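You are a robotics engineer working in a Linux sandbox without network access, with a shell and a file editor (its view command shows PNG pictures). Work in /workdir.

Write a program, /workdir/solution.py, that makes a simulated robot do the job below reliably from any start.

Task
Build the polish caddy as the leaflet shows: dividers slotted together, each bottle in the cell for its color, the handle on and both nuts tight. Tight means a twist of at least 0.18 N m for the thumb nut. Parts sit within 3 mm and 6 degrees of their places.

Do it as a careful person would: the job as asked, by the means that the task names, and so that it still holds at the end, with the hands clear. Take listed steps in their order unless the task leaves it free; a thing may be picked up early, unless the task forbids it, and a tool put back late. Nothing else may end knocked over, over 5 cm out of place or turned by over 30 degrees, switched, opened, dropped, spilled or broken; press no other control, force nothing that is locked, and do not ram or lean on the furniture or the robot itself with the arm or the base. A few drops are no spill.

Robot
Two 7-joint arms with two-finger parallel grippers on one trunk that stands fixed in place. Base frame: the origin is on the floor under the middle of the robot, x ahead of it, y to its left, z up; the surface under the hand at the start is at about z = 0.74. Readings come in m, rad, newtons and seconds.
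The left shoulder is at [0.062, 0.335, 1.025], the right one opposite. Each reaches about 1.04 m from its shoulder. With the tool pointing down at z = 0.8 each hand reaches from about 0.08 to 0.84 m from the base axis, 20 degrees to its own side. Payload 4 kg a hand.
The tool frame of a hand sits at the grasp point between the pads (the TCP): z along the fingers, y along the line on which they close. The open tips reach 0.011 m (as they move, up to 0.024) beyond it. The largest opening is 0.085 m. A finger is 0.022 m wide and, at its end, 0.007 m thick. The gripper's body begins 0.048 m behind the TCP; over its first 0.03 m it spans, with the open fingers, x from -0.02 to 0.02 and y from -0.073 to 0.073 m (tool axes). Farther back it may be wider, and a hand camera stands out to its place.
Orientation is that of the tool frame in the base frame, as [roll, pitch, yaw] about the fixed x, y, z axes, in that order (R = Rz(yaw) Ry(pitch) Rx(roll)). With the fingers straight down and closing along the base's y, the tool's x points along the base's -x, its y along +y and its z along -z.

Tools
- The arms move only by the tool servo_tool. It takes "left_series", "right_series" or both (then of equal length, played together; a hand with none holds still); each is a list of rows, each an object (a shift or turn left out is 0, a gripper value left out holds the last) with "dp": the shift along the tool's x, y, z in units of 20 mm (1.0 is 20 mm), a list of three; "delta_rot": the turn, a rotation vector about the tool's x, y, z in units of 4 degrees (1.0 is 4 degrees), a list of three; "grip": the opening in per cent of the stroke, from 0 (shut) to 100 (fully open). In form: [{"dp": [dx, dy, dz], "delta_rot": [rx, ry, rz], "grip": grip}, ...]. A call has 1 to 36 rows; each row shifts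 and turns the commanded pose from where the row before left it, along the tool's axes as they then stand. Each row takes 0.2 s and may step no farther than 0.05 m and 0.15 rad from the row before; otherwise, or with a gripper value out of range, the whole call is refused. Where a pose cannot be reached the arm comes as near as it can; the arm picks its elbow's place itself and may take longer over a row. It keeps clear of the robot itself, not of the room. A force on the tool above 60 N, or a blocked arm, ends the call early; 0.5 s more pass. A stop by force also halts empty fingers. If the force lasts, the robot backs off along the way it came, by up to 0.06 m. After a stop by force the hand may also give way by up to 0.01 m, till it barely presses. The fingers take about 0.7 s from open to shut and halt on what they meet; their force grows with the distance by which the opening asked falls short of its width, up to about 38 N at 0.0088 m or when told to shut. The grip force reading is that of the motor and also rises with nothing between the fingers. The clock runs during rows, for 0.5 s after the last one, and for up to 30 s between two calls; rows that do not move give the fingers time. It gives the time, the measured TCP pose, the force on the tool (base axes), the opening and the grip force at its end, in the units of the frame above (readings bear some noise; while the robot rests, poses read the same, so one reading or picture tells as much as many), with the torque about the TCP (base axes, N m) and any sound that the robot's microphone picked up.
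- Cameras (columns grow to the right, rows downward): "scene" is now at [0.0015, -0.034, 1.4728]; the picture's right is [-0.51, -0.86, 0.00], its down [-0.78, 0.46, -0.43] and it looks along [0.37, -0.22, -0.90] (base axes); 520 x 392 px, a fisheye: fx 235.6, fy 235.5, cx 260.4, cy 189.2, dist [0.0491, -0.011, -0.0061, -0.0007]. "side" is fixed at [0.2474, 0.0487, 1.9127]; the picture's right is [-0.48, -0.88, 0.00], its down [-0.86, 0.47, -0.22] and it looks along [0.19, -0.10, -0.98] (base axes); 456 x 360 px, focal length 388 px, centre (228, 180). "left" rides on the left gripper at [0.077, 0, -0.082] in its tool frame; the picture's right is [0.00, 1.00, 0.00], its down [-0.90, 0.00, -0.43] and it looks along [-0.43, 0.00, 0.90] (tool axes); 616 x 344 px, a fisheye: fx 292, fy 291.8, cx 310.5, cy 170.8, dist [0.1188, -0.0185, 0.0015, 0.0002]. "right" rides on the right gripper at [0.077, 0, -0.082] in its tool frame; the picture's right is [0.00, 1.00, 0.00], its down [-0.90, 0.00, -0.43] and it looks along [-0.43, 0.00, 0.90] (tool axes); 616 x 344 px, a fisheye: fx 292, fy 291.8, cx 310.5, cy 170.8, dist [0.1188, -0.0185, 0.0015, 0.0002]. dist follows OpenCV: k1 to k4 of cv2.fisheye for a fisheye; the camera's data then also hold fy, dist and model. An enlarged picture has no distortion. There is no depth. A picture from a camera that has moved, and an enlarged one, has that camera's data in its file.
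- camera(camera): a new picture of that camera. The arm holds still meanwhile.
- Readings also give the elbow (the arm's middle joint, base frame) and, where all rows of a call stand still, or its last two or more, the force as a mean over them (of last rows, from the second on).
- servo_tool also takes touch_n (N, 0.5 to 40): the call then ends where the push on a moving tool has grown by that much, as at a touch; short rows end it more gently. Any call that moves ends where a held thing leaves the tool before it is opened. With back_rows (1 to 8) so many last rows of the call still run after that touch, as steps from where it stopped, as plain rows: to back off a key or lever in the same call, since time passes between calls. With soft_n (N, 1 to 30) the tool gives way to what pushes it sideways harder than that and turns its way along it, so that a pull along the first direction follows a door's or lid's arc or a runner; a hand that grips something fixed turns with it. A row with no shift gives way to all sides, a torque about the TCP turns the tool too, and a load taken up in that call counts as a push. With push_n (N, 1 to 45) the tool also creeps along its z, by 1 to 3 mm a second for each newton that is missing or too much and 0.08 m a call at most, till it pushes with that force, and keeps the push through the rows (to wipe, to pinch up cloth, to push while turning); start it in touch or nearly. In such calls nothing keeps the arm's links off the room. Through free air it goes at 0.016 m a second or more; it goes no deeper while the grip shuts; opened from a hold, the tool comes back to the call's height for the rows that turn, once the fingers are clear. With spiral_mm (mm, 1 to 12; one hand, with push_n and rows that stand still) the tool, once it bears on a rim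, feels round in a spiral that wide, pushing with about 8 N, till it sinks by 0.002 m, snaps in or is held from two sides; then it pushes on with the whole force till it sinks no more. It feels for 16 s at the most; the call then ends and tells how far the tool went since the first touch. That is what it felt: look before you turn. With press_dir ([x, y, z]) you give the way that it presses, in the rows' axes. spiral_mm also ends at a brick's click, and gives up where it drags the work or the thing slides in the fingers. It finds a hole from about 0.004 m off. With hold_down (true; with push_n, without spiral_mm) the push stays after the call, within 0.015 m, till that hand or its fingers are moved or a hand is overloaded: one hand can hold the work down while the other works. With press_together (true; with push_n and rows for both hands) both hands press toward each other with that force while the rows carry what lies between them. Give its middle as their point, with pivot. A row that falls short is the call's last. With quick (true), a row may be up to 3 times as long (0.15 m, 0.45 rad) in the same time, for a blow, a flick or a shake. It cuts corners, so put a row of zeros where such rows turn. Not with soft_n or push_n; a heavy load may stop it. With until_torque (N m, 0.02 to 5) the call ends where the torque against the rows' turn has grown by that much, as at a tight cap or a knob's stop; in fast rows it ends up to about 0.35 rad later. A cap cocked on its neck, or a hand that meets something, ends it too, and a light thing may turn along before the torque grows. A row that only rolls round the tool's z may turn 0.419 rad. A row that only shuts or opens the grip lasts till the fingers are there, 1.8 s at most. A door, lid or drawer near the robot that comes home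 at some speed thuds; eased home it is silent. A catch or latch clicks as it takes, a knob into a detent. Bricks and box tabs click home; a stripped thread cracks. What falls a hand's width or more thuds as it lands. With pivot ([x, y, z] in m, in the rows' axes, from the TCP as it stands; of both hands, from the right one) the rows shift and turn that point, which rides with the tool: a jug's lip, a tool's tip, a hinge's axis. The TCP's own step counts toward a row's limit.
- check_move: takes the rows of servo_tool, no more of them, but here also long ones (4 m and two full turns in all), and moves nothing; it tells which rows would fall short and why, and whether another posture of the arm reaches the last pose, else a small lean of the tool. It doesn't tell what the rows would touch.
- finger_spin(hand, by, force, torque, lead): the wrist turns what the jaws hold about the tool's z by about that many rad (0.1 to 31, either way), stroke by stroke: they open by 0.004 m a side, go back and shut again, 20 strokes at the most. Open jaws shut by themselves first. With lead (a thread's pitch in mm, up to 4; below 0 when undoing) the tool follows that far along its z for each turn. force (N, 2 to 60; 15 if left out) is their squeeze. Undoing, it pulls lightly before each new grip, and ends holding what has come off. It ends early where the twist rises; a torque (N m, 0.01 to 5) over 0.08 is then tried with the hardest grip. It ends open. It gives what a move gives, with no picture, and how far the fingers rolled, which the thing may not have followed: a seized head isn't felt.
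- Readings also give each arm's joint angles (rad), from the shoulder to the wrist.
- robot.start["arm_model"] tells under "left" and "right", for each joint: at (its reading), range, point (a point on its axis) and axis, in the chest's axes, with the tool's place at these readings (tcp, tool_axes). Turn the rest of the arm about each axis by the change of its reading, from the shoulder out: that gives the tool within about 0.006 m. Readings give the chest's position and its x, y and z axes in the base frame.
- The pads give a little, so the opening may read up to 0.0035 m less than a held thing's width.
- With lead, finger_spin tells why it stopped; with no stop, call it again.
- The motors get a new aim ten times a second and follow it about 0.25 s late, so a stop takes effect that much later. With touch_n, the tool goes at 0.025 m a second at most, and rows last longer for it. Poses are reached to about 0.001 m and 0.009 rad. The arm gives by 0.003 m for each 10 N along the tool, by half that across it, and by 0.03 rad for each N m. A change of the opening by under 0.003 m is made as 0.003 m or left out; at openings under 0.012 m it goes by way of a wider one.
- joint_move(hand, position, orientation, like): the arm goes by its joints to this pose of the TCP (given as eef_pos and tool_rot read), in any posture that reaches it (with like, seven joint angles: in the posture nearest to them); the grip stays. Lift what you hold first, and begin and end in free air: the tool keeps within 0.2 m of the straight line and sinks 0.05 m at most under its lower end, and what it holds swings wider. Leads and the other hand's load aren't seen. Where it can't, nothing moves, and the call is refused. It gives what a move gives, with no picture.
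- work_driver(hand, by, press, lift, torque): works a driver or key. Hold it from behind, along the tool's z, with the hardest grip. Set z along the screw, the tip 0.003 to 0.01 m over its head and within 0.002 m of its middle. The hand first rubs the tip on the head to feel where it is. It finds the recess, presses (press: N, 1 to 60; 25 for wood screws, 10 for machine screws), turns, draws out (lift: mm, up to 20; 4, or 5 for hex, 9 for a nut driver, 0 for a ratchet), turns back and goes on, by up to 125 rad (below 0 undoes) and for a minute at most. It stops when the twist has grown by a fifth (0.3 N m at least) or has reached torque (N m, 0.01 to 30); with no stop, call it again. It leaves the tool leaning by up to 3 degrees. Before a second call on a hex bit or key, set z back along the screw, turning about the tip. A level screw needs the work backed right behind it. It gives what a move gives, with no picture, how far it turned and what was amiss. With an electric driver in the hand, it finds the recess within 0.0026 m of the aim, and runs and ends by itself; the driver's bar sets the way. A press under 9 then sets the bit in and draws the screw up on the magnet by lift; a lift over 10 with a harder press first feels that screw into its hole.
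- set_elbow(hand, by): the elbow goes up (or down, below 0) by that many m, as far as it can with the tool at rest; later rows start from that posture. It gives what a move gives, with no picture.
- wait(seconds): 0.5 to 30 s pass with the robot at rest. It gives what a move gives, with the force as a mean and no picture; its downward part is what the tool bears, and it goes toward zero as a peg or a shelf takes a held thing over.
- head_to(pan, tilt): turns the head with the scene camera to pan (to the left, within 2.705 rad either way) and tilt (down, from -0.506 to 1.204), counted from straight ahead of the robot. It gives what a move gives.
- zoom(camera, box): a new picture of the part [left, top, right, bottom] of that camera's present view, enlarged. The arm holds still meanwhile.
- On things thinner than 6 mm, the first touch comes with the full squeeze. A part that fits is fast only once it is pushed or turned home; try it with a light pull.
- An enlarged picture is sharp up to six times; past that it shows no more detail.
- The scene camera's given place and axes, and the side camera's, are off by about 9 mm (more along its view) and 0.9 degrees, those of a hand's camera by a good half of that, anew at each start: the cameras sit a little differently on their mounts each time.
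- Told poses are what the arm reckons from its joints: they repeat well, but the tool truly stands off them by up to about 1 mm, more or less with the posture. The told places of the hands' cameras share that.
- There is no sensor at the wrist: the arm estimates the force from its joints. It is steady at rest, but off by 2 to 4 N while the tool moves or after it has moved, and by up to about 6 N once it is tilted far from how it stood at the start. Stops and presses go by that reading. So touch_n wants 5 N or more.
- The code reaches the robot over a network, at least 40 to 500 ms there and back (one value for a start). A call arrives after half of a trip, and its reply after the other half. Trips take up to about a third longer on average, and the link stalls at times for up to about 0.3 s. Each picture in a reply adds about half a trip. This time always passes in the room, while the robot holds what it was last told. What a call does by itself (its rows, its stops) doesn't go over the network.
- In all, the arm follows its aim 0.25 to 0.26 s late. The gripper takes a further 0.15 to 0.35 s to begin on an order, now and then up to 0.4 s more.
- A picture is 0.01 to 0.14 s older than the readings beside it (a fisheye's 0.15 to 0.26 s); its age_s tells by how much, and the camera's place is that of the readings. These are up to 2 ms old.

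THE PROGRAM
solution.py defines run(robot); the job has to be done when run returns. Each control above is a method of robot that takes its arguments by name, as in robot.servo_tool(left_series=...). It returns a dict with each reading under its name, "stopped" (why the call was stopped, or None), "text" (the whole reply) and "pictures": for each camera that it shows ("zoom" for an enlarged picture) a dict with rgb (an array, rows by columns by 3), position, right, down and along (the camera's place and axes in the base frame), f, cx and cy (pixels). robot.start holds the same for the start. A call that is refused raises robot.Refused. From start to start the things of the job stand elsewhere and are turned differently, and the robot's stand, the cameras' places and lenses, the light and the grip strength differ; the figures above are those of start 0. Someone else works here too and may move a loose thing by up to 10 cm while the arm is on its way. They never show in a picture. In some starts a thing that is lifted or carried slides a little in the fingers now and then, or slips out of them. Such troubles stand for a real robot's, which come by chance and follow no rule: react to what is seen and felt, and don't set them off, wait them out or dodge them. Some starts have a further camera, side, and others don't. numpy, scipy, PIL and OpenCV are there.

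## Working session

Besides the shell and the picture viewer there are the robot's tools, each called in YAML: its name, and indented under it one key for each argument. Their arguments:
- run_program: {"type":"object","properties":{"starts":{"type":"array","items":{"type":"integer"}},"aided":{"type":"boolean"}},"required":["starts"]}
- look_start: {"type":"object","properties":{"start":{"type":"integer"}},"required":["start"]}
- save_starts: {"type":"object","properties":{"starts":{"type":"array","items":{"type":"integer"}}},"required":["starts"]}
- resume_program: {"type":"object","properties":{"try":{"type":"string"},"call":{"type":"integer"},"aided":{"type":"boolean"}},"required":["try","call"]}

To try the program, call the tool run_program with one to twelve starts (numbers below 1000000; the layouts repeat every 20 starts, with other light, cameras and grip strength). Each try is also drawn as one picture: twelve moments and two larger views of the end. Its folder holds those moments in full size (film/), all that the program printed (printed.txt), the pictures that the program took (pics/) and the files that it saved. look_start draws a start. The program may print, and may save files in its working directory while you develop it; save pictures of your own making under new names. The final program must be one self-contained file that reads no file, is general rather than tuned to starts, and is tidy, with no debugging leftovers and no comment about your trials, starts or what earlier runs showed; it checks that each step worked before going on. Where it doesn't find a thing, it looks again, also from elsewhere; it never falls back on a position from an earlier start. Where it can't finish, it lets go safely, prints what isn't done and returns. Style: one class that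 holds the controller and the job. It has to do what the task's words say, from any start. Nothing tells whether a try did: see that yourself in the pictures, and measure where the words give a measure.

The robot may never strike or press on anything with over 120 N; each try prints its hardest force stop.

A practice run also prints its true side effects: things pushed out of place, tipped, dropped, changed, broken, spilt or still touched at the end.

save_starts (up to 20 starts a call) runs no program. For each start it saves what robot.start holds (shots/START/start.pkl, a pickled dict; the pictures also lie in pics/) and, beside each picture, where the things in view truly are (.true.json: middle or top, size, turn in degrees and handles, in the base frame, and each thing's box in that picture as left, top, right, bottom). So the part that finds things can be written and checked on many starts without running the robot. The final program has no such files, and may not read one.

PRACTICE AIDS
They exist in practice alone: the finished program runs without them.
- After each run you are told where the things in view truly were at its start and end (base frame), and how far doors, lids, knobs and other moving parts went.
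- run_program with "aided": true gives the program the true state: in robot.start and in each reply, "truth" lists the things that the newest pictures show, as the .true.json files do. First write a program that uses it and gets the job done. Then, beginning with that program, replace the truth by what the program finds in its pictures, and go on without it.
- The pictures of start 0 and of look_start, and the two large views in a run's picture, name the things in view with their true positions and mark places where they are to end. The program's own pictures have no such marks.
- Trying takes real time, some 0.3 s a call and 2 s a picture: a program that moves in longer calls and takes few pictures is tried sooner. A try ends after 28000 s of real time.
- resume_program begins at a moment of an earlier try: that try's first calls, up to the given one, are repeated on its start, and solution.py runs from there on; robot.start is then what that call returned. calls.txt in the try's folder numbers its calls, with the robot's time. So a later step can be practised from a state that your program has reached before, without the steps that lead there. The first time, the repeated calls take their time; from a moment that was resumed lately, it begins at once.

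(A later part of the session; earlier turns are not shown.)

```bash
cd /workdir; ls; ls runs | tail -20; wc -l src/*.py; cat mk.sh
```

```text
data
dd.py
dev.py
e1.py
e10.py
e2.py
e3.py
e4.py
e5.py
e6.py
e7.py
e8.py
e9.py
ev.py
geo.py
he0.npy
he0b.npy
lg.sh
lg2.sh
lib0.py
log.txt
mk.sh
mos.py
off.py
old025.py
pics
pv.py
runs
shape.py
shots
solution.py
src
src_017
src_022
src_025
src_026
src_027
src_old1
start0
sub.py
t1.py
t10.py
t11.py
t2.py
t3.py
t4.py
t5.py
t6.py
t7.py
t8.py
t9.py
u1.py
u10.py
u11.py
u12.py
u13.py
u14.py
u15.py
u16.py
u17.py
u18.py
u19.py
u2.py
u20.py
u21.py
u22.py
u23.py
u24.py
u25.py
u26.py
u27.py
u28.py
u29.py
u3.py
u30.py
u31.py
u32.py
u4.py
u5.py
u6.py
u7.py
u8.py
u9.py
v
x1.py
x5.py
x6.py
x_nut.py
x_tq.py
x_tq2.py
028_start10
028_start11
028_start13
028_start4
028_start6
028_start7
028_start8
028_start9
029_start40
029_start41
029_start42
029_start43
029_start44
029_start45
029_start46
029_start47
029_start48
029_start49
029_start50
029_start51
  214 src/a_head.py
  146 src/b_parts.py
  185 src/c_move.py
  172 src/d_fit.py
  152 src/e_find.py
   99 src/ee_fallen.py
  132 src/f_survey.py
   88 src/g_plan.py
  311 src/h_job.py
    4 src/z_run.py
 1503 total
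#!/bin/bash
cd /workdir; export LC_ALL=C
if [ "$1" = final ]; then cat src/[a-z]*_*.py > solution.py; else cat src/[a-y]*_*.py dev.py $1 > solution.py; fi
python3 -m pyflakes solution.py 2>/dev/null; python3 -c "import solution"; wc -l solution.py
```

```bash
cd /workdir; cat src/a_head.py src/b_parts.py src/c_move.py
```

```text
"""Builds the polish caddy: dividers, bottles by colour, handle, two thumb nuts.

Every part is known as a few convex pieces. A part is located by fitting the outline of these
pieces to enlarged pictures; a held part is fitted together with the base that takes it, and the
hand is corrected until the two line up. Lengths are in metres, poses are 4 x 4 matrices.
"""
from functools import lru_cache, partial
from itertools import product, takewhile
from types import SimpleNamespace as Record

import cv2
import numpy as np
from scipy.ndimage import gaussian_filter1d
from scipy.optimize import linear_sum_assignment
from scipy.spatial import ConvexHull
from scipy.spatial.transform import Rotation

MM, DEG = 1e-3, np.pi / 180
HANDS = ("left", "right")
TABLE = 0.74
UPPER_ARM, FOREARM, WRIST, STROKE = 0.4208, 0.3144, 0.3095, 0.085
TINT = np.array([[1, -0.5, 0.08], [0, 1, 0.08], [-1, -0.5, 0.08]])
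COLOURS = {  # as they look on a table of 140 grey
    "table": (140, 140, 140), "marble": (190, 190, 195), "paper": (195, 195, 195), "robot": (30, 30, 30),
    "walnut": (100, 66, 50), "groove": (30, 22, 18), "wood": (162, 141, 106), "brass": (125, 90, 26),
    "pink": (181, 118, 153), "purple": (74, 35, 116), "blue": (35, 62, 151), "white": (197, 196, 203),
    "black": (19, 18, 18), "red": (137, 30, 31), "orange": (178, 97, 45), "yellow": (193, 174, 67),
    "green": (52, 128, 59), "teal": (38, 135, 141)}
MAP_X, MAP_Y = np.arange(0, 1.2, MM), np.arange(-1, 0.9, MM)
CELL = 4 * MM
GRID_X, GRID_Y = np.arange(0.14, 0.98, CELL), np.arange(-0.85, 0.7, CELL)
THREAD = 1 * MM  # per turn
TIGHT = 0.2  # N m
AIMS = ((0, 0), (-1, 0), (1, 0), (-0.4, 0.7), (-0.4, -0.7), (-2, 0), (2, 0))  # of one try after another, in clearances
SNUG = 8 * MM  # how much wider than a part the fingers open where there is little room
MEETING = (0.45, 0, TABLE + 0.29)  # where one hand passes a part to the other
MARGINS = (1, 3, 5, 8, 12)  # mm of room round the hand
BACK_ROW = ("pink", "purple", "blue", "white", "black")  # from the left, as seen from the base's FRONT print
FRONT_ROW = ("red", "orange", "yellow", "green", "teal")


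def pose(position=(0, 0, 0), turn=(0, 0, 0)):
    """A pose from a position and a rotation vector or matrix."""
    matrix = np.eye(4)
    matrix[:3, :3] = turn if np.ndim(turn) == 2 else Rotation.from_rotvec(turn).as_matrix()
    matrix[:3, 3] = position
    return matrix


def place(frame, points):
    return np.asarray(points, float) @ frame[:3, :3].T + frame[:3, 3]


def between(first, second):
    """Shift and rotation vector that lead from one pose to another, in the first one's axes."""
    step = np.linalg.inv(first) @ second
    return np.r_[step[:3, 3], Rotation.from_matrix(step[:3, :3]).as_rotvec()]


def wrap(angle, period=2 * np.pi):
    return (angle + period / 2) % period - period / 2


def bearing(vector):
    return np.arctan2(vector[1], vector[0])


def piece(stuff, points):
    """A convex piece of one material."""
    points = np.asarray(points, float)
    planes = np.unique(np.round(ConvexHull(points).equations, 6), axis=0)
    return Record(stuff=stuff, points=points, planes=planes)


def block(stuff, xs, ys, zs, bevel=0.0):
    """A box with bevelled edges, from its ranges in mm."""
    ends = np.sort([xs, ys, zs], axis=1)
    inset = [bevel * (1 - np.eye(3)[k]) for k in range(3 if bevel else 1)]
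    corners = [ends[[0, 1, 2], side] + (1 - 2 * np.array(side)) * cut
               for side in np.ndindex(2, 2, 2) for cut in inset]
    return piece(stuff, np.array(corners) * MM)


def lathe(stuff, profile, start=(0, 0, 0), axis=(0, 0, 1), sides=28):
    """A turned piece, from (radius, distance along the axis) pairs in mm."""
    axis = np.array(axis) / np.linalg.norm(axis)
    across = np.linalg.svd(axis[None])[2][1:]
    angles = np.arange(sides) * 2 * np.pi / sides
    ring = np.c_[np.cos(angles), np.sin(angles)] @ across
    return piece(stuff, np.vstack([start + radius * ring + along * axis for radius, along in profile]) * MM)


def rod(stuff, radius, start, end, sides=16):
    axis = np.subtract(end, start)
    return lathe(stuff, [(radius, 0), (radius, np.linalg.norm(axis))], start, axis, sides)


def stance(position, heading, lean=(0, 0, 0)):
    """A tool pose: fingers down and the camera side at a heading, then leaned by a rotation vector."""
    return pose(position, (Rotation.from_rotvec(lean) * Rotation.from_euler("xz", (np.pi, heading))).as_matrix())


def attitude(tool):
    """Heading and lean of a tool pose."""
    axis = np.array([tool[1, 2], -tool[0, 2], 0])
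    lean = axis / max(np.linalg.norm(axis), 1e-9) * np.arctan2(np.linalg.norm(axis), -tool[2, 2])
    return bearing(Rotation.from_rotvec(-lean).apply(tool[:3, 0])), lean


def camera_pose(picture):
    axes = np.column_stack([picture[key] for key in ("right", "down", "along")])
    return pose(picture["position"], Rotation.from_matrix(axes).as_matrix())


def relief(things, xs, ys):
    """The height of the things' tops above the table, over a grid."""
    heights = np.zeros((len(xs), len(ys)), np.float32)
    for thing in things:
        for part in thing.pieces:
            points, (a, b, c, d) = place(thing.pose, part.points), (part.planes @ np.linalg.inv(thing.pose)).T
            i, j = (slice(*np.searchsorted(line, (ends.min(), ends.max()))) for line, ends in zip((xs, ys), points.T))
            c = np.where(np.abs(c) < 1e-9, 1e-9, c)
            cut = -(a * xs[i, None, None] + b * ys[j, None] + d) / c
            top, bottom = np.where(c > 0, cut, np.inf).min(2), np.where(c > 0, -np.inf, cut).max(2)
            heights[i, j] = np.maximum(heights[i, j], np.where(top > bottom, top - TABLE, 0))
    return heights


def widen(image, cells):
    return cv2.dilate(image, cv2.getStructuringElement(cv2.MORPH_ELLIPSE, (2 * cells + 1,) * 2))


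def moved(pieces, frame):
    return [Record(stuff=part.stuff, points=place(frame, part.points), planes=part.planes @ np.linalg.inv(frame))
            for part in pieces]


def play(shift, turn):
    """How far a pose may be off along (mm) and about (degrees) its own axes."""
    return np.r_[np.broadcast_to(shift, 3) * MM, np.broadcast_to(turn, 3) * DEG]


def cloud(pieces, spacing):
    """Points on the surfaces of the pieces."""
    clouds = []
    for part in pieces:
        lines = [np.linspace(ends.min(), ends.max(), int(np.ptp(ends) / spacing) + 2) for ends in part.points.T]
        grid = np.stack(np.meshgrid(*lines), 3).reshape(-1, 3)
        depth = (grid @ part.planes[:, :3].T + part.planes[:, 3]).max(1)
        clouds.append(grid[(depth < 0.3 * MM) & (depth > -0.7 * spacing)])
    return np.vstack(clouds)


def samples(pieces, count, height=np.inf):
    """For each main material of the pieces, so many points on it, up to a height."""
    clouds = {stuff: cloud([part for part in pieces if part.stuff == stuff], CELL) for stuff in sorted({part.stuff for part in pieces})}
    clouds = {stuff: points[points[:, 2] < height] for stuff, points in clouds.items()}
    return {stuff: np.random.default_rng(0).permutation(points)[:count] for stuff, points in clouds.items()
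            if len(points) > 0.15 * sum(map(len, clouds.values()))}


def skin(pieces, count):
    """Points spread evenly over the pieces, and the normals there."""
    hulls = [ConvexHull(part.points) for part in pieces]
    facets = np.vstack([hull.points[hull.simplices] for hull in hulls])
    areas = np.linalg.norm(np.cross(facets[:, 1] - facets[:, 0], facets[:, 2] - facets[:, 0]), axis=1)
    drawn = np.searchsorted(np.cumsum(areas), (np.arange(count) + 0.5) * areas.sum() / count)
    shares = np.random.default_rng(0).dirichlet((1, 1, 1), count)
    return np.einsum("nk,nkc->nc", shares, facets[drawn]), np.vstack([hull.equations for hull in hulls])[drawn, :3]


def lifted(frame, height):
    return pose((0, 0, height)) @ frame


def about(point, turn):
    """A turn about a point."""
    return pose(point, turn) @ pose(np.negative(point))


def spins(count, span=2 * np.pi, first=0.0):
    """Poses turned about z in even steps."""
    return [pose(turn=(0, 0, first + span * k / count)) for k in range(count)]


def climb(score, frame, size):
    """Slides and turns a pose on the table while its score rises."""
    best = score(frame)
    for step in np.repeat([16 * MM, 8 * MM, 4 * MM], 6):
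        for x, y, turn in np.vstack([np.eye(3), -np.eye(3)]) * (step, step, step / max(size, 0.1)):
            trial = pose(frame[:3, 3] + (x, y, 0), pose(turn=(0, 0, turn))[:3, :3] @ frame[:3, :3])
            if (value := score(trial)) > best:
                best, frame = value, trial
    return frame


def corners(pieces):
    points = np.vstack([part.points for part in pieces])
    return points[ConvexHull(points).vertices]


def flat(frame, height=TABLE):
    """This pose, set level at a height."""
    return pose((*frame[:2, 3], height), (0, 0, bearing(frame[:3, 0])))


def bedded(frame, hull):
    """This pose, laid on the table with one of its axes upright if it is nearly so, or if it dips into the table."""
    up = frame[:3, np.abs(frame[2, :3]).argmax()]
    turn, gap = np.cross(up * np.sign(up[2]), (0, 0, 1)), place(frame, hull)[:, 2].min() - TABLE
    if gap > -3 * MM and (gap > 3 * MM or np.linalg.norm(turn) > np.sin(8 * DEG)):
        return frame
    frame = about(place(frame, hull.mean(0)), turn / np.sinc(np.arccos(min(abs(up[2]), 1)) / np.pi)) @ frame
    return lifted(frame, TABLE - place(frame, hull)[:, 2].min())


def base_pieces():
    """Marble plate with its walnut frame and two studs; x runs along it, the front is at -y."""
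    pieces = [block("marble", (-168, 168), (-47.5, 47.5), (0, 14), 0.5)]
    for side in (-1, 1):
        pieces.append(block("walnut", (-107.5, 107.5), (43.5 * side, 47.5 * side), (14, 38), 0.4))
        pieces.append(block("walnut", (103.5 * side, 107.5 * side), (-43.5, 43.5), (14, 38), 0.4))
        for ends in ((-103.5, -62), (-58, -22), (-18, 18), (22, 58), (62, 103.5)):
            pieces.append(block("walnut", ends, (38.7 * side, 43.5 * side), (14, 38), 0.4))
        for ends in ((-38.5, -2), (2, 38.5)):
            pieces.append(block("walnut", (98.6 * side, 103.5 * side), ends, (14, 38), 0.4))
        pieces += [block("groove", (x - 2, x + 2), (43.3 * side, 43.5 * side), (14, 37)) for x in (-60, -20, 20, 60)]
        pieces.append(block("groove", (103.3 * side, 103.5 * side), (-2, 2), (14, 37)))
        pieces.append(lathe("brass", [(2.9, 14), (2.9, 30), (1.9, 31)], (150 * side, 0, 0)))
    return pieces


def leaflet_pieces():
    """A sheet that leans back toward +y."""
    corners = [(x, y + back, z) for x in (-210, 210) for y, z in ((0, 2), (151, 264)) for back in (0, 2)]
    return [piece("paper", np.array(corners) * MM)]


def rack_pieces():
    rails = [block("wood", (-105, 105), (row + 2 * side, row + 8 * side), (8, 20), 0.4)
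             for row in (-50, 0, 50) for side in (-1, 1)]
    return [block("wood", (-110, 110), (-70, 70), (0, 8), 0.4)] + rails


def strip_pieces():
    pegs = [rod("wood", 3, (x, 0, 8), (x, 0, 20)) for x in (-150, 150)]
    return [block("wood", (-170, 170), (-25, 25), (0, 8), 0.4)] + pegs


def long_divider_pieces():
    pieces = [block("wood", (-103, 103), (-1.5, 1.5), (0, 19))]
    for left, right in ((-103, -62), (-58, -22), (-18, 18), (22, 58), (62, 103)):
        corners = [(left, 19), (right, 19), (left, 35.5), (right, 35.5),
                   (left + 1.8 * (left > -100), 38), (right - 1.8 * (right < 100), 38)]
        pieces.append(piece("wood", [np.array([x, y, z]) * MM for x, z in corners for y in (-1.5, 1.5)]))
    return pieces


def short_divider_pieces():
    legs = [block("wood", (2 * side, 43 * side), (-1.5, 1.5), (0, 19)) for side in (-1, 1)]
    return legs + [block("wood", (-43, 43), (-1.5, 1.5), (19, 38))]


def bottle_pieces(colour):
    return [lathe(colour, [(13.5, 0), (15.8, 1.2), (16.5, 3.5), (16.5, 34), (14.5, 38), (8.6, 42)]),
            lathe("brass", [(8.6, 42), (8.6, 47)]), lathe(colour, [(8.6, 47), (8, 76), (7, 77)])]


def handle_pieces():
    pieces = [lathe("walnut", [(7, -50), (8.9, -48), (8.9, 48), (7, 50)], (0, 0, 125), (1, 0, 0))]
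    bend = [(96 + 20 * np.cos(a), 105 + 20 * np.sin(a)) for a in np.linspace(0, np.pi / 2, 4)]
    line = np.array([(x, 0, z) for x, z in [(116, 4)] + bend + [(50, 125)]])
    for side in (-1, 1):
        pieces.append(block("brass", (110.3 * side, 163.5 * side), (-10.9, 10.9), (0, 4), 0.3))
        pieces += [rod("brass", 2.8, a * (side, 1, 1), b * (side, 1, 1)) for a, b in zip(line, line[1:])]
    return pieces


def nut_pieces():
    return [lathe("brass", [(7.8, 0), (7.8, 5)]), lathe("brass", [(12.3, 5), (13.3, 6), (13.3, 15), (12.3, 16)])]


@lru_cache(maxsize=200)
def gripper_pieces(width):
    """The hand in its tool frame, at this opening."""
    gap = width / 2 / MM
    tip = np.sqrt(57 ** 2 - (gap - 5.5) ** 2) - 32.5
    pieces = [block("robot", (-20, 20), (-73, 73), (-90, -48)), block("robot", (-36, 36), (-38, 38), (-140, -80)),
              block("robot", (-58, 97), (-17, 17), (-124, -85)), block("robot", (-46, 46), (-46, 46), (-300, -140))]
    for side in (-1, 1):
        for half, thick, span in ((11.5, 7.5, (tip - 6, tip)), (11.5, 14, (tip - 38, tip - 6)), (20, 38, (-48, tip - 36))):
            pieces.append(block("robot", (-half, half), (gap * side, (gap + thick) * side), span))
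    return pieces


@lru_cache(maxsize=None)
def hand_cloud(width):
    return np.vstack([cloud([part], max(3 * MM, np.ptp(part.points, axis=0).max() / 18)) for part in gripper_pieces(width)])


def grasp(width, point, pad, pitch=0, roll=0):
    """A way to hold a part where it is this wide: the pads, this far beyond the TCP, meet a point of it (mm, degrees)."""
    lean = pose(turn=(roll * DEG, 0, 0)) @ pose(turn=(0, pitch * DEG, 0))
    return Record(width=width * MM, pose=stance(np.multiply(point, MM), 0) @ lean @ pose((0, 0, -pad * MM)))


def divider_grasps(half, seats):
    """By the faces, from above at these places or else from any side; and by the edges, for one that lies flat."""
    sides = [(pitch, np.sign(np.round((-np.sin(pitch * DEG), np.cos(pitch * DEG)), 3))) for pitch in np.arange(-180, 180, 22.5)]
    faces = [grasp(3, ((half - inset) * x, 0, 19 + 10 * z), 14, pitch) for pitch, (x, z) in sides for inset in (10, 45)]
    edges = [grasp(38, (x, 0, 19), pad, pitch, roll) for pad, pitch in ((14, 0), (14, -25), (14, 25), (20.6, 0))
             for roll in (-90, 90) for x in np.linspace(12 - half, half - 12, 7)]
    return dict(grasps=[grasp(3, (x, 0, 29), 14, pitch) for x in seats for pitch in range(-40, 41, 10)], spares=faces + edges)


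def make_thing(name, pieces, postures=(), **more):
    """Something that stands on the table in one of these postures, or sits on another thing, at an offset."""
    return Record(**{**dict(name=name, pieces=pieces, postures=postures, pose=None, former=None, on=None, offset=None), **more})


def make_parts(rack, strip):
    """The parts in the leaflet's order.

    goal: the part's pose on the base. depth: how far it slides in. landing: how far above it comes to rest.
    grasps: the ways to hold it for that. spares: other ways, for when it has fallen. stops: how it can be put down.
    slack: how much wider the fingers come for it. give: how far it may shift and turn in them.
    clearance: how closely it has to be lined up.
    """
    def part(name, kind, pieces, goal, turn=0.0, landing=0.0, sweep=(pose(),), stops=(), **more):
        return make_thing(name, pieces, kind=kind, goal=pose(np.multiply(goal, MM), (0, 0, turn)), landing=landing,
                          sweep=sweep, stops=stops, threaded=False, done=False, **more)

    def lying(middle, radius):
        return [turn @ pose((-middle, 0, radius), (0, 90 * DEG, 0)) for turn in spins(8)]

    divider = dict(on=rack, symmetries=spins(2), depth=24 * MM, slack=21 * MM, give=play((5, 0.7, 3), (1, 8, 0.5)),
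                   clearance=0.5 * MM)
    parts = [part("long divider", "divider", long_divider_pieces(), (0, 0, 14), **divider, **divider_grasps(103, [40]),
                  offset=pose((0, 0.05, 0.008)))]
    parts += [part(f"short divider {k + 1}", "divider", short_divider_pieces(), (40 * k - 60, 0, 14), np.pi / 2, **divider,
                   **divider_grasps(43, [-19, 19]), offset=pose((0.058 * (-1) ** k, -0.05 * (k // 2), 0.008)))
              for k in range(4)]
    bottle = dict(postures=[pose()], stops=[pose()] + lying(35 * MM, 16.5 * MM), symmetries=spins(24), depth=38 * MM,
                  slack=33 * MM, give=play((5, 0.7, 5), (3, 5, 0.5)), clearance=2 * MM,
                  grasps=[grasp(16.6, (0, 0, 64), 13, pitch) for pitch in (-45, -30, -15, 0, 10, 20, 30, 40, 50)],
                  spares=[grasp(width, (0, 0, z), 14, side * pitch) for side in (-1, 1) for width, z, pitch in
                          ((16.6, 64, 68), (16.6, 64, 90), (16.6, 64, 112), (33, 20, 45), (33, 20, 90), (33, 14, 135))])
    parts += [part(f"{colour} bottle", "bottle", bottle_pieces(colour), (40 * k - 80, y, 14), **bottle)
              for row, y in ((BACK_ROW, 20), (FRONT_ROW, -20)) for k, colour in enumerate(row)]
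    parts.append(part("handle", "handle", handle_pieces(), (0, 0, 14), on=strip, offset=pose((0, 0, 0.008)),
                      symmetries=spins(2), depth=17 * MM, slack=32 * MM, give=play((5, 0.7, 5), (3, 3, 0.5)), clearance=0.8 * MM,
                      grasps=[grasp(17.6, (0, 0, 125), 3, pitch, roll) for pitch in (-20, 0, 20) for roll in (-20, 0, 20)],
                      spares=[grasp(17.6, (x, 0, 125), 18, 0, roll) for x in (-42, 42) for roll in (-90, -60, 60, 90)]))
    nut = dict(postures=[pose()], stops=[pose(), pose((0, 0, 16 * MM), (0, np.pi, 0))] + lying(10 * MM, 13.3 * MM),
               symmetries=spins(36), sweep=spins(3, 75 * DEG, -25 * DEG), depth=13 * MM, landing=6.5 * MM, slack=29 * MM,
               give=play((4, 0.7, 0.5), 0.5), clearance=1.2 * MM, grasps=[grasp(26.2, (0, 0, 11.5), 18, -15)],
               spares=[grasp(26.2, (side * x, 0, z), pad, side * pitch) for side in (-1, 1) for x, z, pad, pitch in
                       ((-4.5, 17.5, 12, 45), (0, 10.5, 15, 90), (-4.5, -1.5, 12, 135), (0, 9, 18, 180))]
               + [grasp(16, (0, 0, 8), 17, 0, 90)])
    return parts + [part(f"nut {k + 1}", "nut", nut_pieces(), (x, 0, 18), **nut) for k, x in enumerate((150, -150))]


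class CaddyBuilder:
    def __init__(self, robot):
        self.robot, self.state = robot, robot.start
        self.base = make_thing("base", base_pieces(), spins(30, np.pi))
        self.rack = make_thing("rack", rack_pieces(), spins(30, np.pi, -np.pi))
        self.strip = make_thing("handle's stand", strip_pieces(), spins(45, np.pi))
        self.leaflet = make_thing("leaflet", leaflet_pieces(), spins(24, 120 * DEG, -150 * DEG))
        self.parts = make_parts(self.rack, self.strip)
        self.things, self.held, self.before, self.balked, self.bounds, self.settled = {}, {}, [], [], None, True
        self.lenses = dict(robot.start["pictures"])
        self.mounts = {hand: np.linalg.inv(self.tool(hand)) @ camera_pose(self.lenses[hand]) for hand in HANDS}
        self.mounts["scene"] = pose()
        self.shoulders, self.senses = {}, {}
        for hand in HANDS:
            arm = robot.start["arm_model"][hand]
            self.shoulders[hand] = np.add(arm["point"][1], robot.start["chest position"])
            self.senses[hand] = -np.sign(np.dot(arm["axis"][6], arm["tool_axes"][2]))

    # ---- Moving the arms ----

    def call(self, control, **arguments):
        reply = getattr(self.robot, control)(**arguments)
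        self.settled = control in ("wait", "zoom", "camera")
        if "left_eef_pos" in reply:
            self.state = reply
            for hand, grip in list(self.held.items()):
                grip.part.pose = self.tool(hand) @ grip.hold
                if reply[hand + "_width"] < grip.grasp.width / 2:
                    self.forget(self.held.pop(hand).part)
        return reply

    def tool(self, hand):
        return pose(self.state[hand + "_eef_pos"], Rotation.from_euler("xyz", self.state[hand + "_tool_rot"]).as_matrix())

    def outward(self, hand, tool):
        """From the shoulder to the wrist."""
        return place(tool, (0, 0, -WRIST)) - self.shoulders[hand]

    def twist(self, hand, tool):
        """Roughly the angle of the last joint at this pose."""
        return wrap(attitude(tool)[0] - bearing(self.outward(hand, tool)))

    def reaches(self, hand, tool):
        span = self.outward(hand, tool)
        length = np.linalg.norm(span)
        if not 0.26 < length < UPPER_ARM + FOREARM - 0.018:
            return False
        slope = np.arcsin(span[2] / length) - np.arccos((length ** 2 + FOREARM ** 2 - UPPER_ARM ** 2) / (2 * length * FOREARM))
        forearm = np.r_[np.cos(slope) * span[:2] / np.hypot(*span[:2]), np.sin(slope)]
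        return forearm @ tool[:3, 2] > np.cos(108 * DEG)

    def within_reach(self, hand, tool):
        """This pose, drawn toward the shoulder as far as needed."""
        for _ in range(50):
            if self.reaches(hand, tool):
                break
            span = self.outward(hand, tool) * (1, 1, 0)
            tool = pose(span * (-0.01 if np.linalg.norm(span) > 0.3 else 0.01) / np.linalg.norm(span)) @ tool
        return tool

    def follow(self, hand, poses, stride=0.045, origin=None, **options):
        """Leads the tool straight from pose to pose; tells whether nothing stopped it.

        The way counts from where the tool is, or from the pose last asked of it, so that a tool held fast builds up no strain.
        """
        marks = [self.tool(hand) if origin is None else origin]
        for goal in poses:
            start, step = marks[-1], between(marks[-1], goal)
            count = int(max(np.linalg.norm(step[:3]) / stride, np.linalg.norm(step[3:]) / 0.145)) + 1
            marks += [start @ pose(*np.split(step * k / count, 2)) for k in range(1, count + 1)]
        steps = [between(a, b) for a, b in zip(marks, marks[1:])]
        rows = [{"dp": (step[:3] / 0.02).tolist(), "delta_rot": (step[3:] / (4 * DEG)).tolist()} for step in steps]
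        for first in range(0, len(rows), 36):
            if self.call("servo_tool", **{hand + "_series": rows[first:first + 36]}, **options)["stopped"]:
                return False
        return True

    def move(self, hand, goal, stride=0.03, **options):
        return self.follow(hand, [goal], stride, **options)

    def swing(self, hand, goal):
        """Poses from here to the goal: the wrist goes round the shoulder, and the last joint stays in its range."""
        def polar(tool):
            span = self.outward(hand, tool)
            return np.r_[np.hypot(*span[:2]), bearing(span), span[2], self.twist(hand, tool), attitude(tool)[1]]

        start, end = polar(self.tool(hand)), polar(goal)
        joint = self.senses[hand] * self.state[hand + "_joint angles"][6]
        start[3] = joint + wrap(start[3] - joint)
        change = end - start
        way = np.linalg.norm(change[:3] * (1, max(start[0], end[0]), 1))
        count = int(max(way / 0.04, (abs(change[1] + change[3]) + np.linalg.norm(change[4:])) / 0.135)) + 2
        return [stance(self.shoulders[hand] + (radius * np.cos(side), radius * np.sin(side), height), side + twist, lean)
                @ pose((0, 0, WRIST)) for radius, side, height, twist, *lean in np.linspace(start, end, count)]

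    def grip(self, hand, width):
        """Drives the fingers to an opening and gives the one that they reach."""
        rows = [{"grip": float(np.clip(width / STROKE * 100, 0, 100))}]
        return self.call("servo_tool", **{hand + "_series": rows})[hand + "_width"]

    def vantage(self, hand, point, side, tilt, distance):
        """The tool pose from which the hand's camera looks at a point, from a side (a bearing) and tilted off the vertical."""
        toward = np.array([np.cos(side) * np.sin(tilt), np.sin(side) * np.sin(tilt), np.cos(tilt)])
        squint = np.arccos(self.mounts[hand][2, 2])
        tool = stance((0, 0, 0), side, (tilt - squint) * np.array([-np.sin(side), np.cos(side), 0]))
        return self.within_reach(hand, pose(point + distance * toward - place(tool, self.mounts[hand][:3, 3])) @ tool)

    def rest_pose(self, hand):
        """Beside the work, with the camera on the middle of the table."""
        middle = np.array([0.5, -0.05, TABLE])
        away = np.array([0.38, 0.6 if hand == "left" else -0.62, 1.15]) - middle
        return self.vantage(hand, middle, bearing(away), np.arccos(away[2] / np.linalg.norm(away)), np.linalg.norm(away))

    def terrain(self, without, margins):
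        """Height maps in mm of everything but one thing, grown by each of these margins."""
        heights = relief([thing for thing in self.things.values() if thing is not without], MAP_X, MAP_Y) / MM
        return [widen(np.uint8(np.minimum(heights + (heights > 0) * margin / 2, 255)), margin) for margin in margins]

    @staticmethod
    def headroom(heights, points):
        """How far the lowest of these points stays above a height map."""
        cells = np.clip((points[:, :2] - (MAP_X[0], MAP_Y[0])) / MM, 0, np.subtract(heights.shape, 1)).astype(int)
        return (points[:, 2] - TABLE - heights[cells[:, 0], cells[:, 1]] * MM).min()

    def skyline(self, without=None):
        """A height map to stay above when under way: over any bottle, and over the handle while its place is not known."""
        return np.maximum(self.terrain(without, [25])[0], 80 if "handle" in self.things else 150)

    def travel(self, hand, goal):
        """Straight up, over everything in the way and straight down to the goal; tells whether the hand got there."""
        grip = self.held.get(hand)
        points = hand_cloud(round(self.state[hand + "_width"], 3))
        if grip:
            points = np.vstack([points, place(grip.hold, cloud(grip.part.pieces, 4 * MM))])
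        heights, path = self.skyline(grip and grip.part), self.swing(hand, goal)
        level = max(tool[2, 3] - self.headroom(heights, place(tool, points)) for tool in path) + 8 * MM
        path = [self.within_reach(hand, lifted(tool, max(level - tool[2, 3], 0))) for tool in path]
        there = ((level < self.tool(hand)[2, 3] or self.move(hand, path[0])) and self.follow(hand, path[1:])
                 and (level < goal[2, 3] or self.move(hand, goal)) and self.is_at(hand, goal))
        if not there and grip is self.held.get(hand):
            self.balked.append(goal)
        return there

    def is_at(self, hand, goal):
        return (np.abs(between(self.tool(hand), goal)) < play(12, 4)).all()

    def rest(self, hand):
        """Takes a hand out of the way, with its elbow up and, if empty, its fingers out of its camera's sight."""
        goal = self.rest_pose(hand)
        for _ in range(2):
            if not self.is_at(hand, goal):
                self.travel(hand, goal)
        if abs(self.state[hand + "_joint angles"][2]) > 40 * DEG and self.tool(hand)[2, 3] > goal[2, 3] - 0.05:
            side = bearing(self.outward(hand, goal)) * (1 if hand == "right" else -1)
            self.call("joint_move", hand=hand, position=goal[:3, 3].tolist(),
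                      orientation=Rotation.from_matrix(goal[:3, :3]).as_euler("xyz").tolist(),
                      like=[side, 0.4, 0, 1.3, 0, 1.3, self.senses[hand] * self.twist(hand, goal)])
        if hand not in self.held and self.state[hand + "_width"] < STROKE - 5 * MM:
            self.grip(hand, STROKE)

    # ---- Taking pictures ----

    def camera(self, name):
        return (camera_pose(self.lenses[name]) if name == "scene" else self.tool(name)) @ self.mounts[name]

    def look(self, name, points, margin):
        """An enlarged picture of these points and of this much around them."""
        if not self.settled:
            self.call("wait", seconds=0.5)
        lens = self.lenses[name]
        local = place(np.linalg.inv(self.camera(name)), np.reshape(points, (-1, 3)))
        aside = np.maximum(np.linalg.norm(local[:, :2], axis=1, keepdims=True), 1e-9)
        angle = np.minimum(np.arctan2(aside, local[:, 2:]), 1.3)
        angle *= 1 + (lens.get("dist", 0) * angle ** np.array([2, 4, 6, 8])).sum(1, keepdims=True)
        uv = (lens["cx"], lens["cy"]) + lens["f"] * angle * local[:, :2] / aside
        border, size = lens["f"] * margin / np.linalg.norm(local, axis=1, keepdims=True), np.array(lens["rgb"].shape[1::-1])
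        low, high = np.clip([(uv - border).min(0), (uv + border).max(0)], 0, size)
        span = int(np.clip((high - low).max(), size[0] / 7, size[1]))
        corner = np.clip(np.round((low + high - span) / 2), 0, size - span).astype(int)
        picture = self.call("zoom", camera=name, box=[*corner.tolist(), *(corner + span).tolist()])["pictures"]["zoom"]
        return Record(name=name, rgb=picture["rgb"], f=picture["f"], centre=np.array([picture["cx"], picture["cy"]]),
                      blur=max(1.0, picture["f"] / lens["f"] / 6), pose=self.camera(name), play=play((3, 3, 7), 0.3), weight=1, mount=None, likenesses={},
                      arms=[Record(pose=self.tool(hand), pieces=gripper_pieces(self.state[hand + "_width"])) for hand in HANDS])
```

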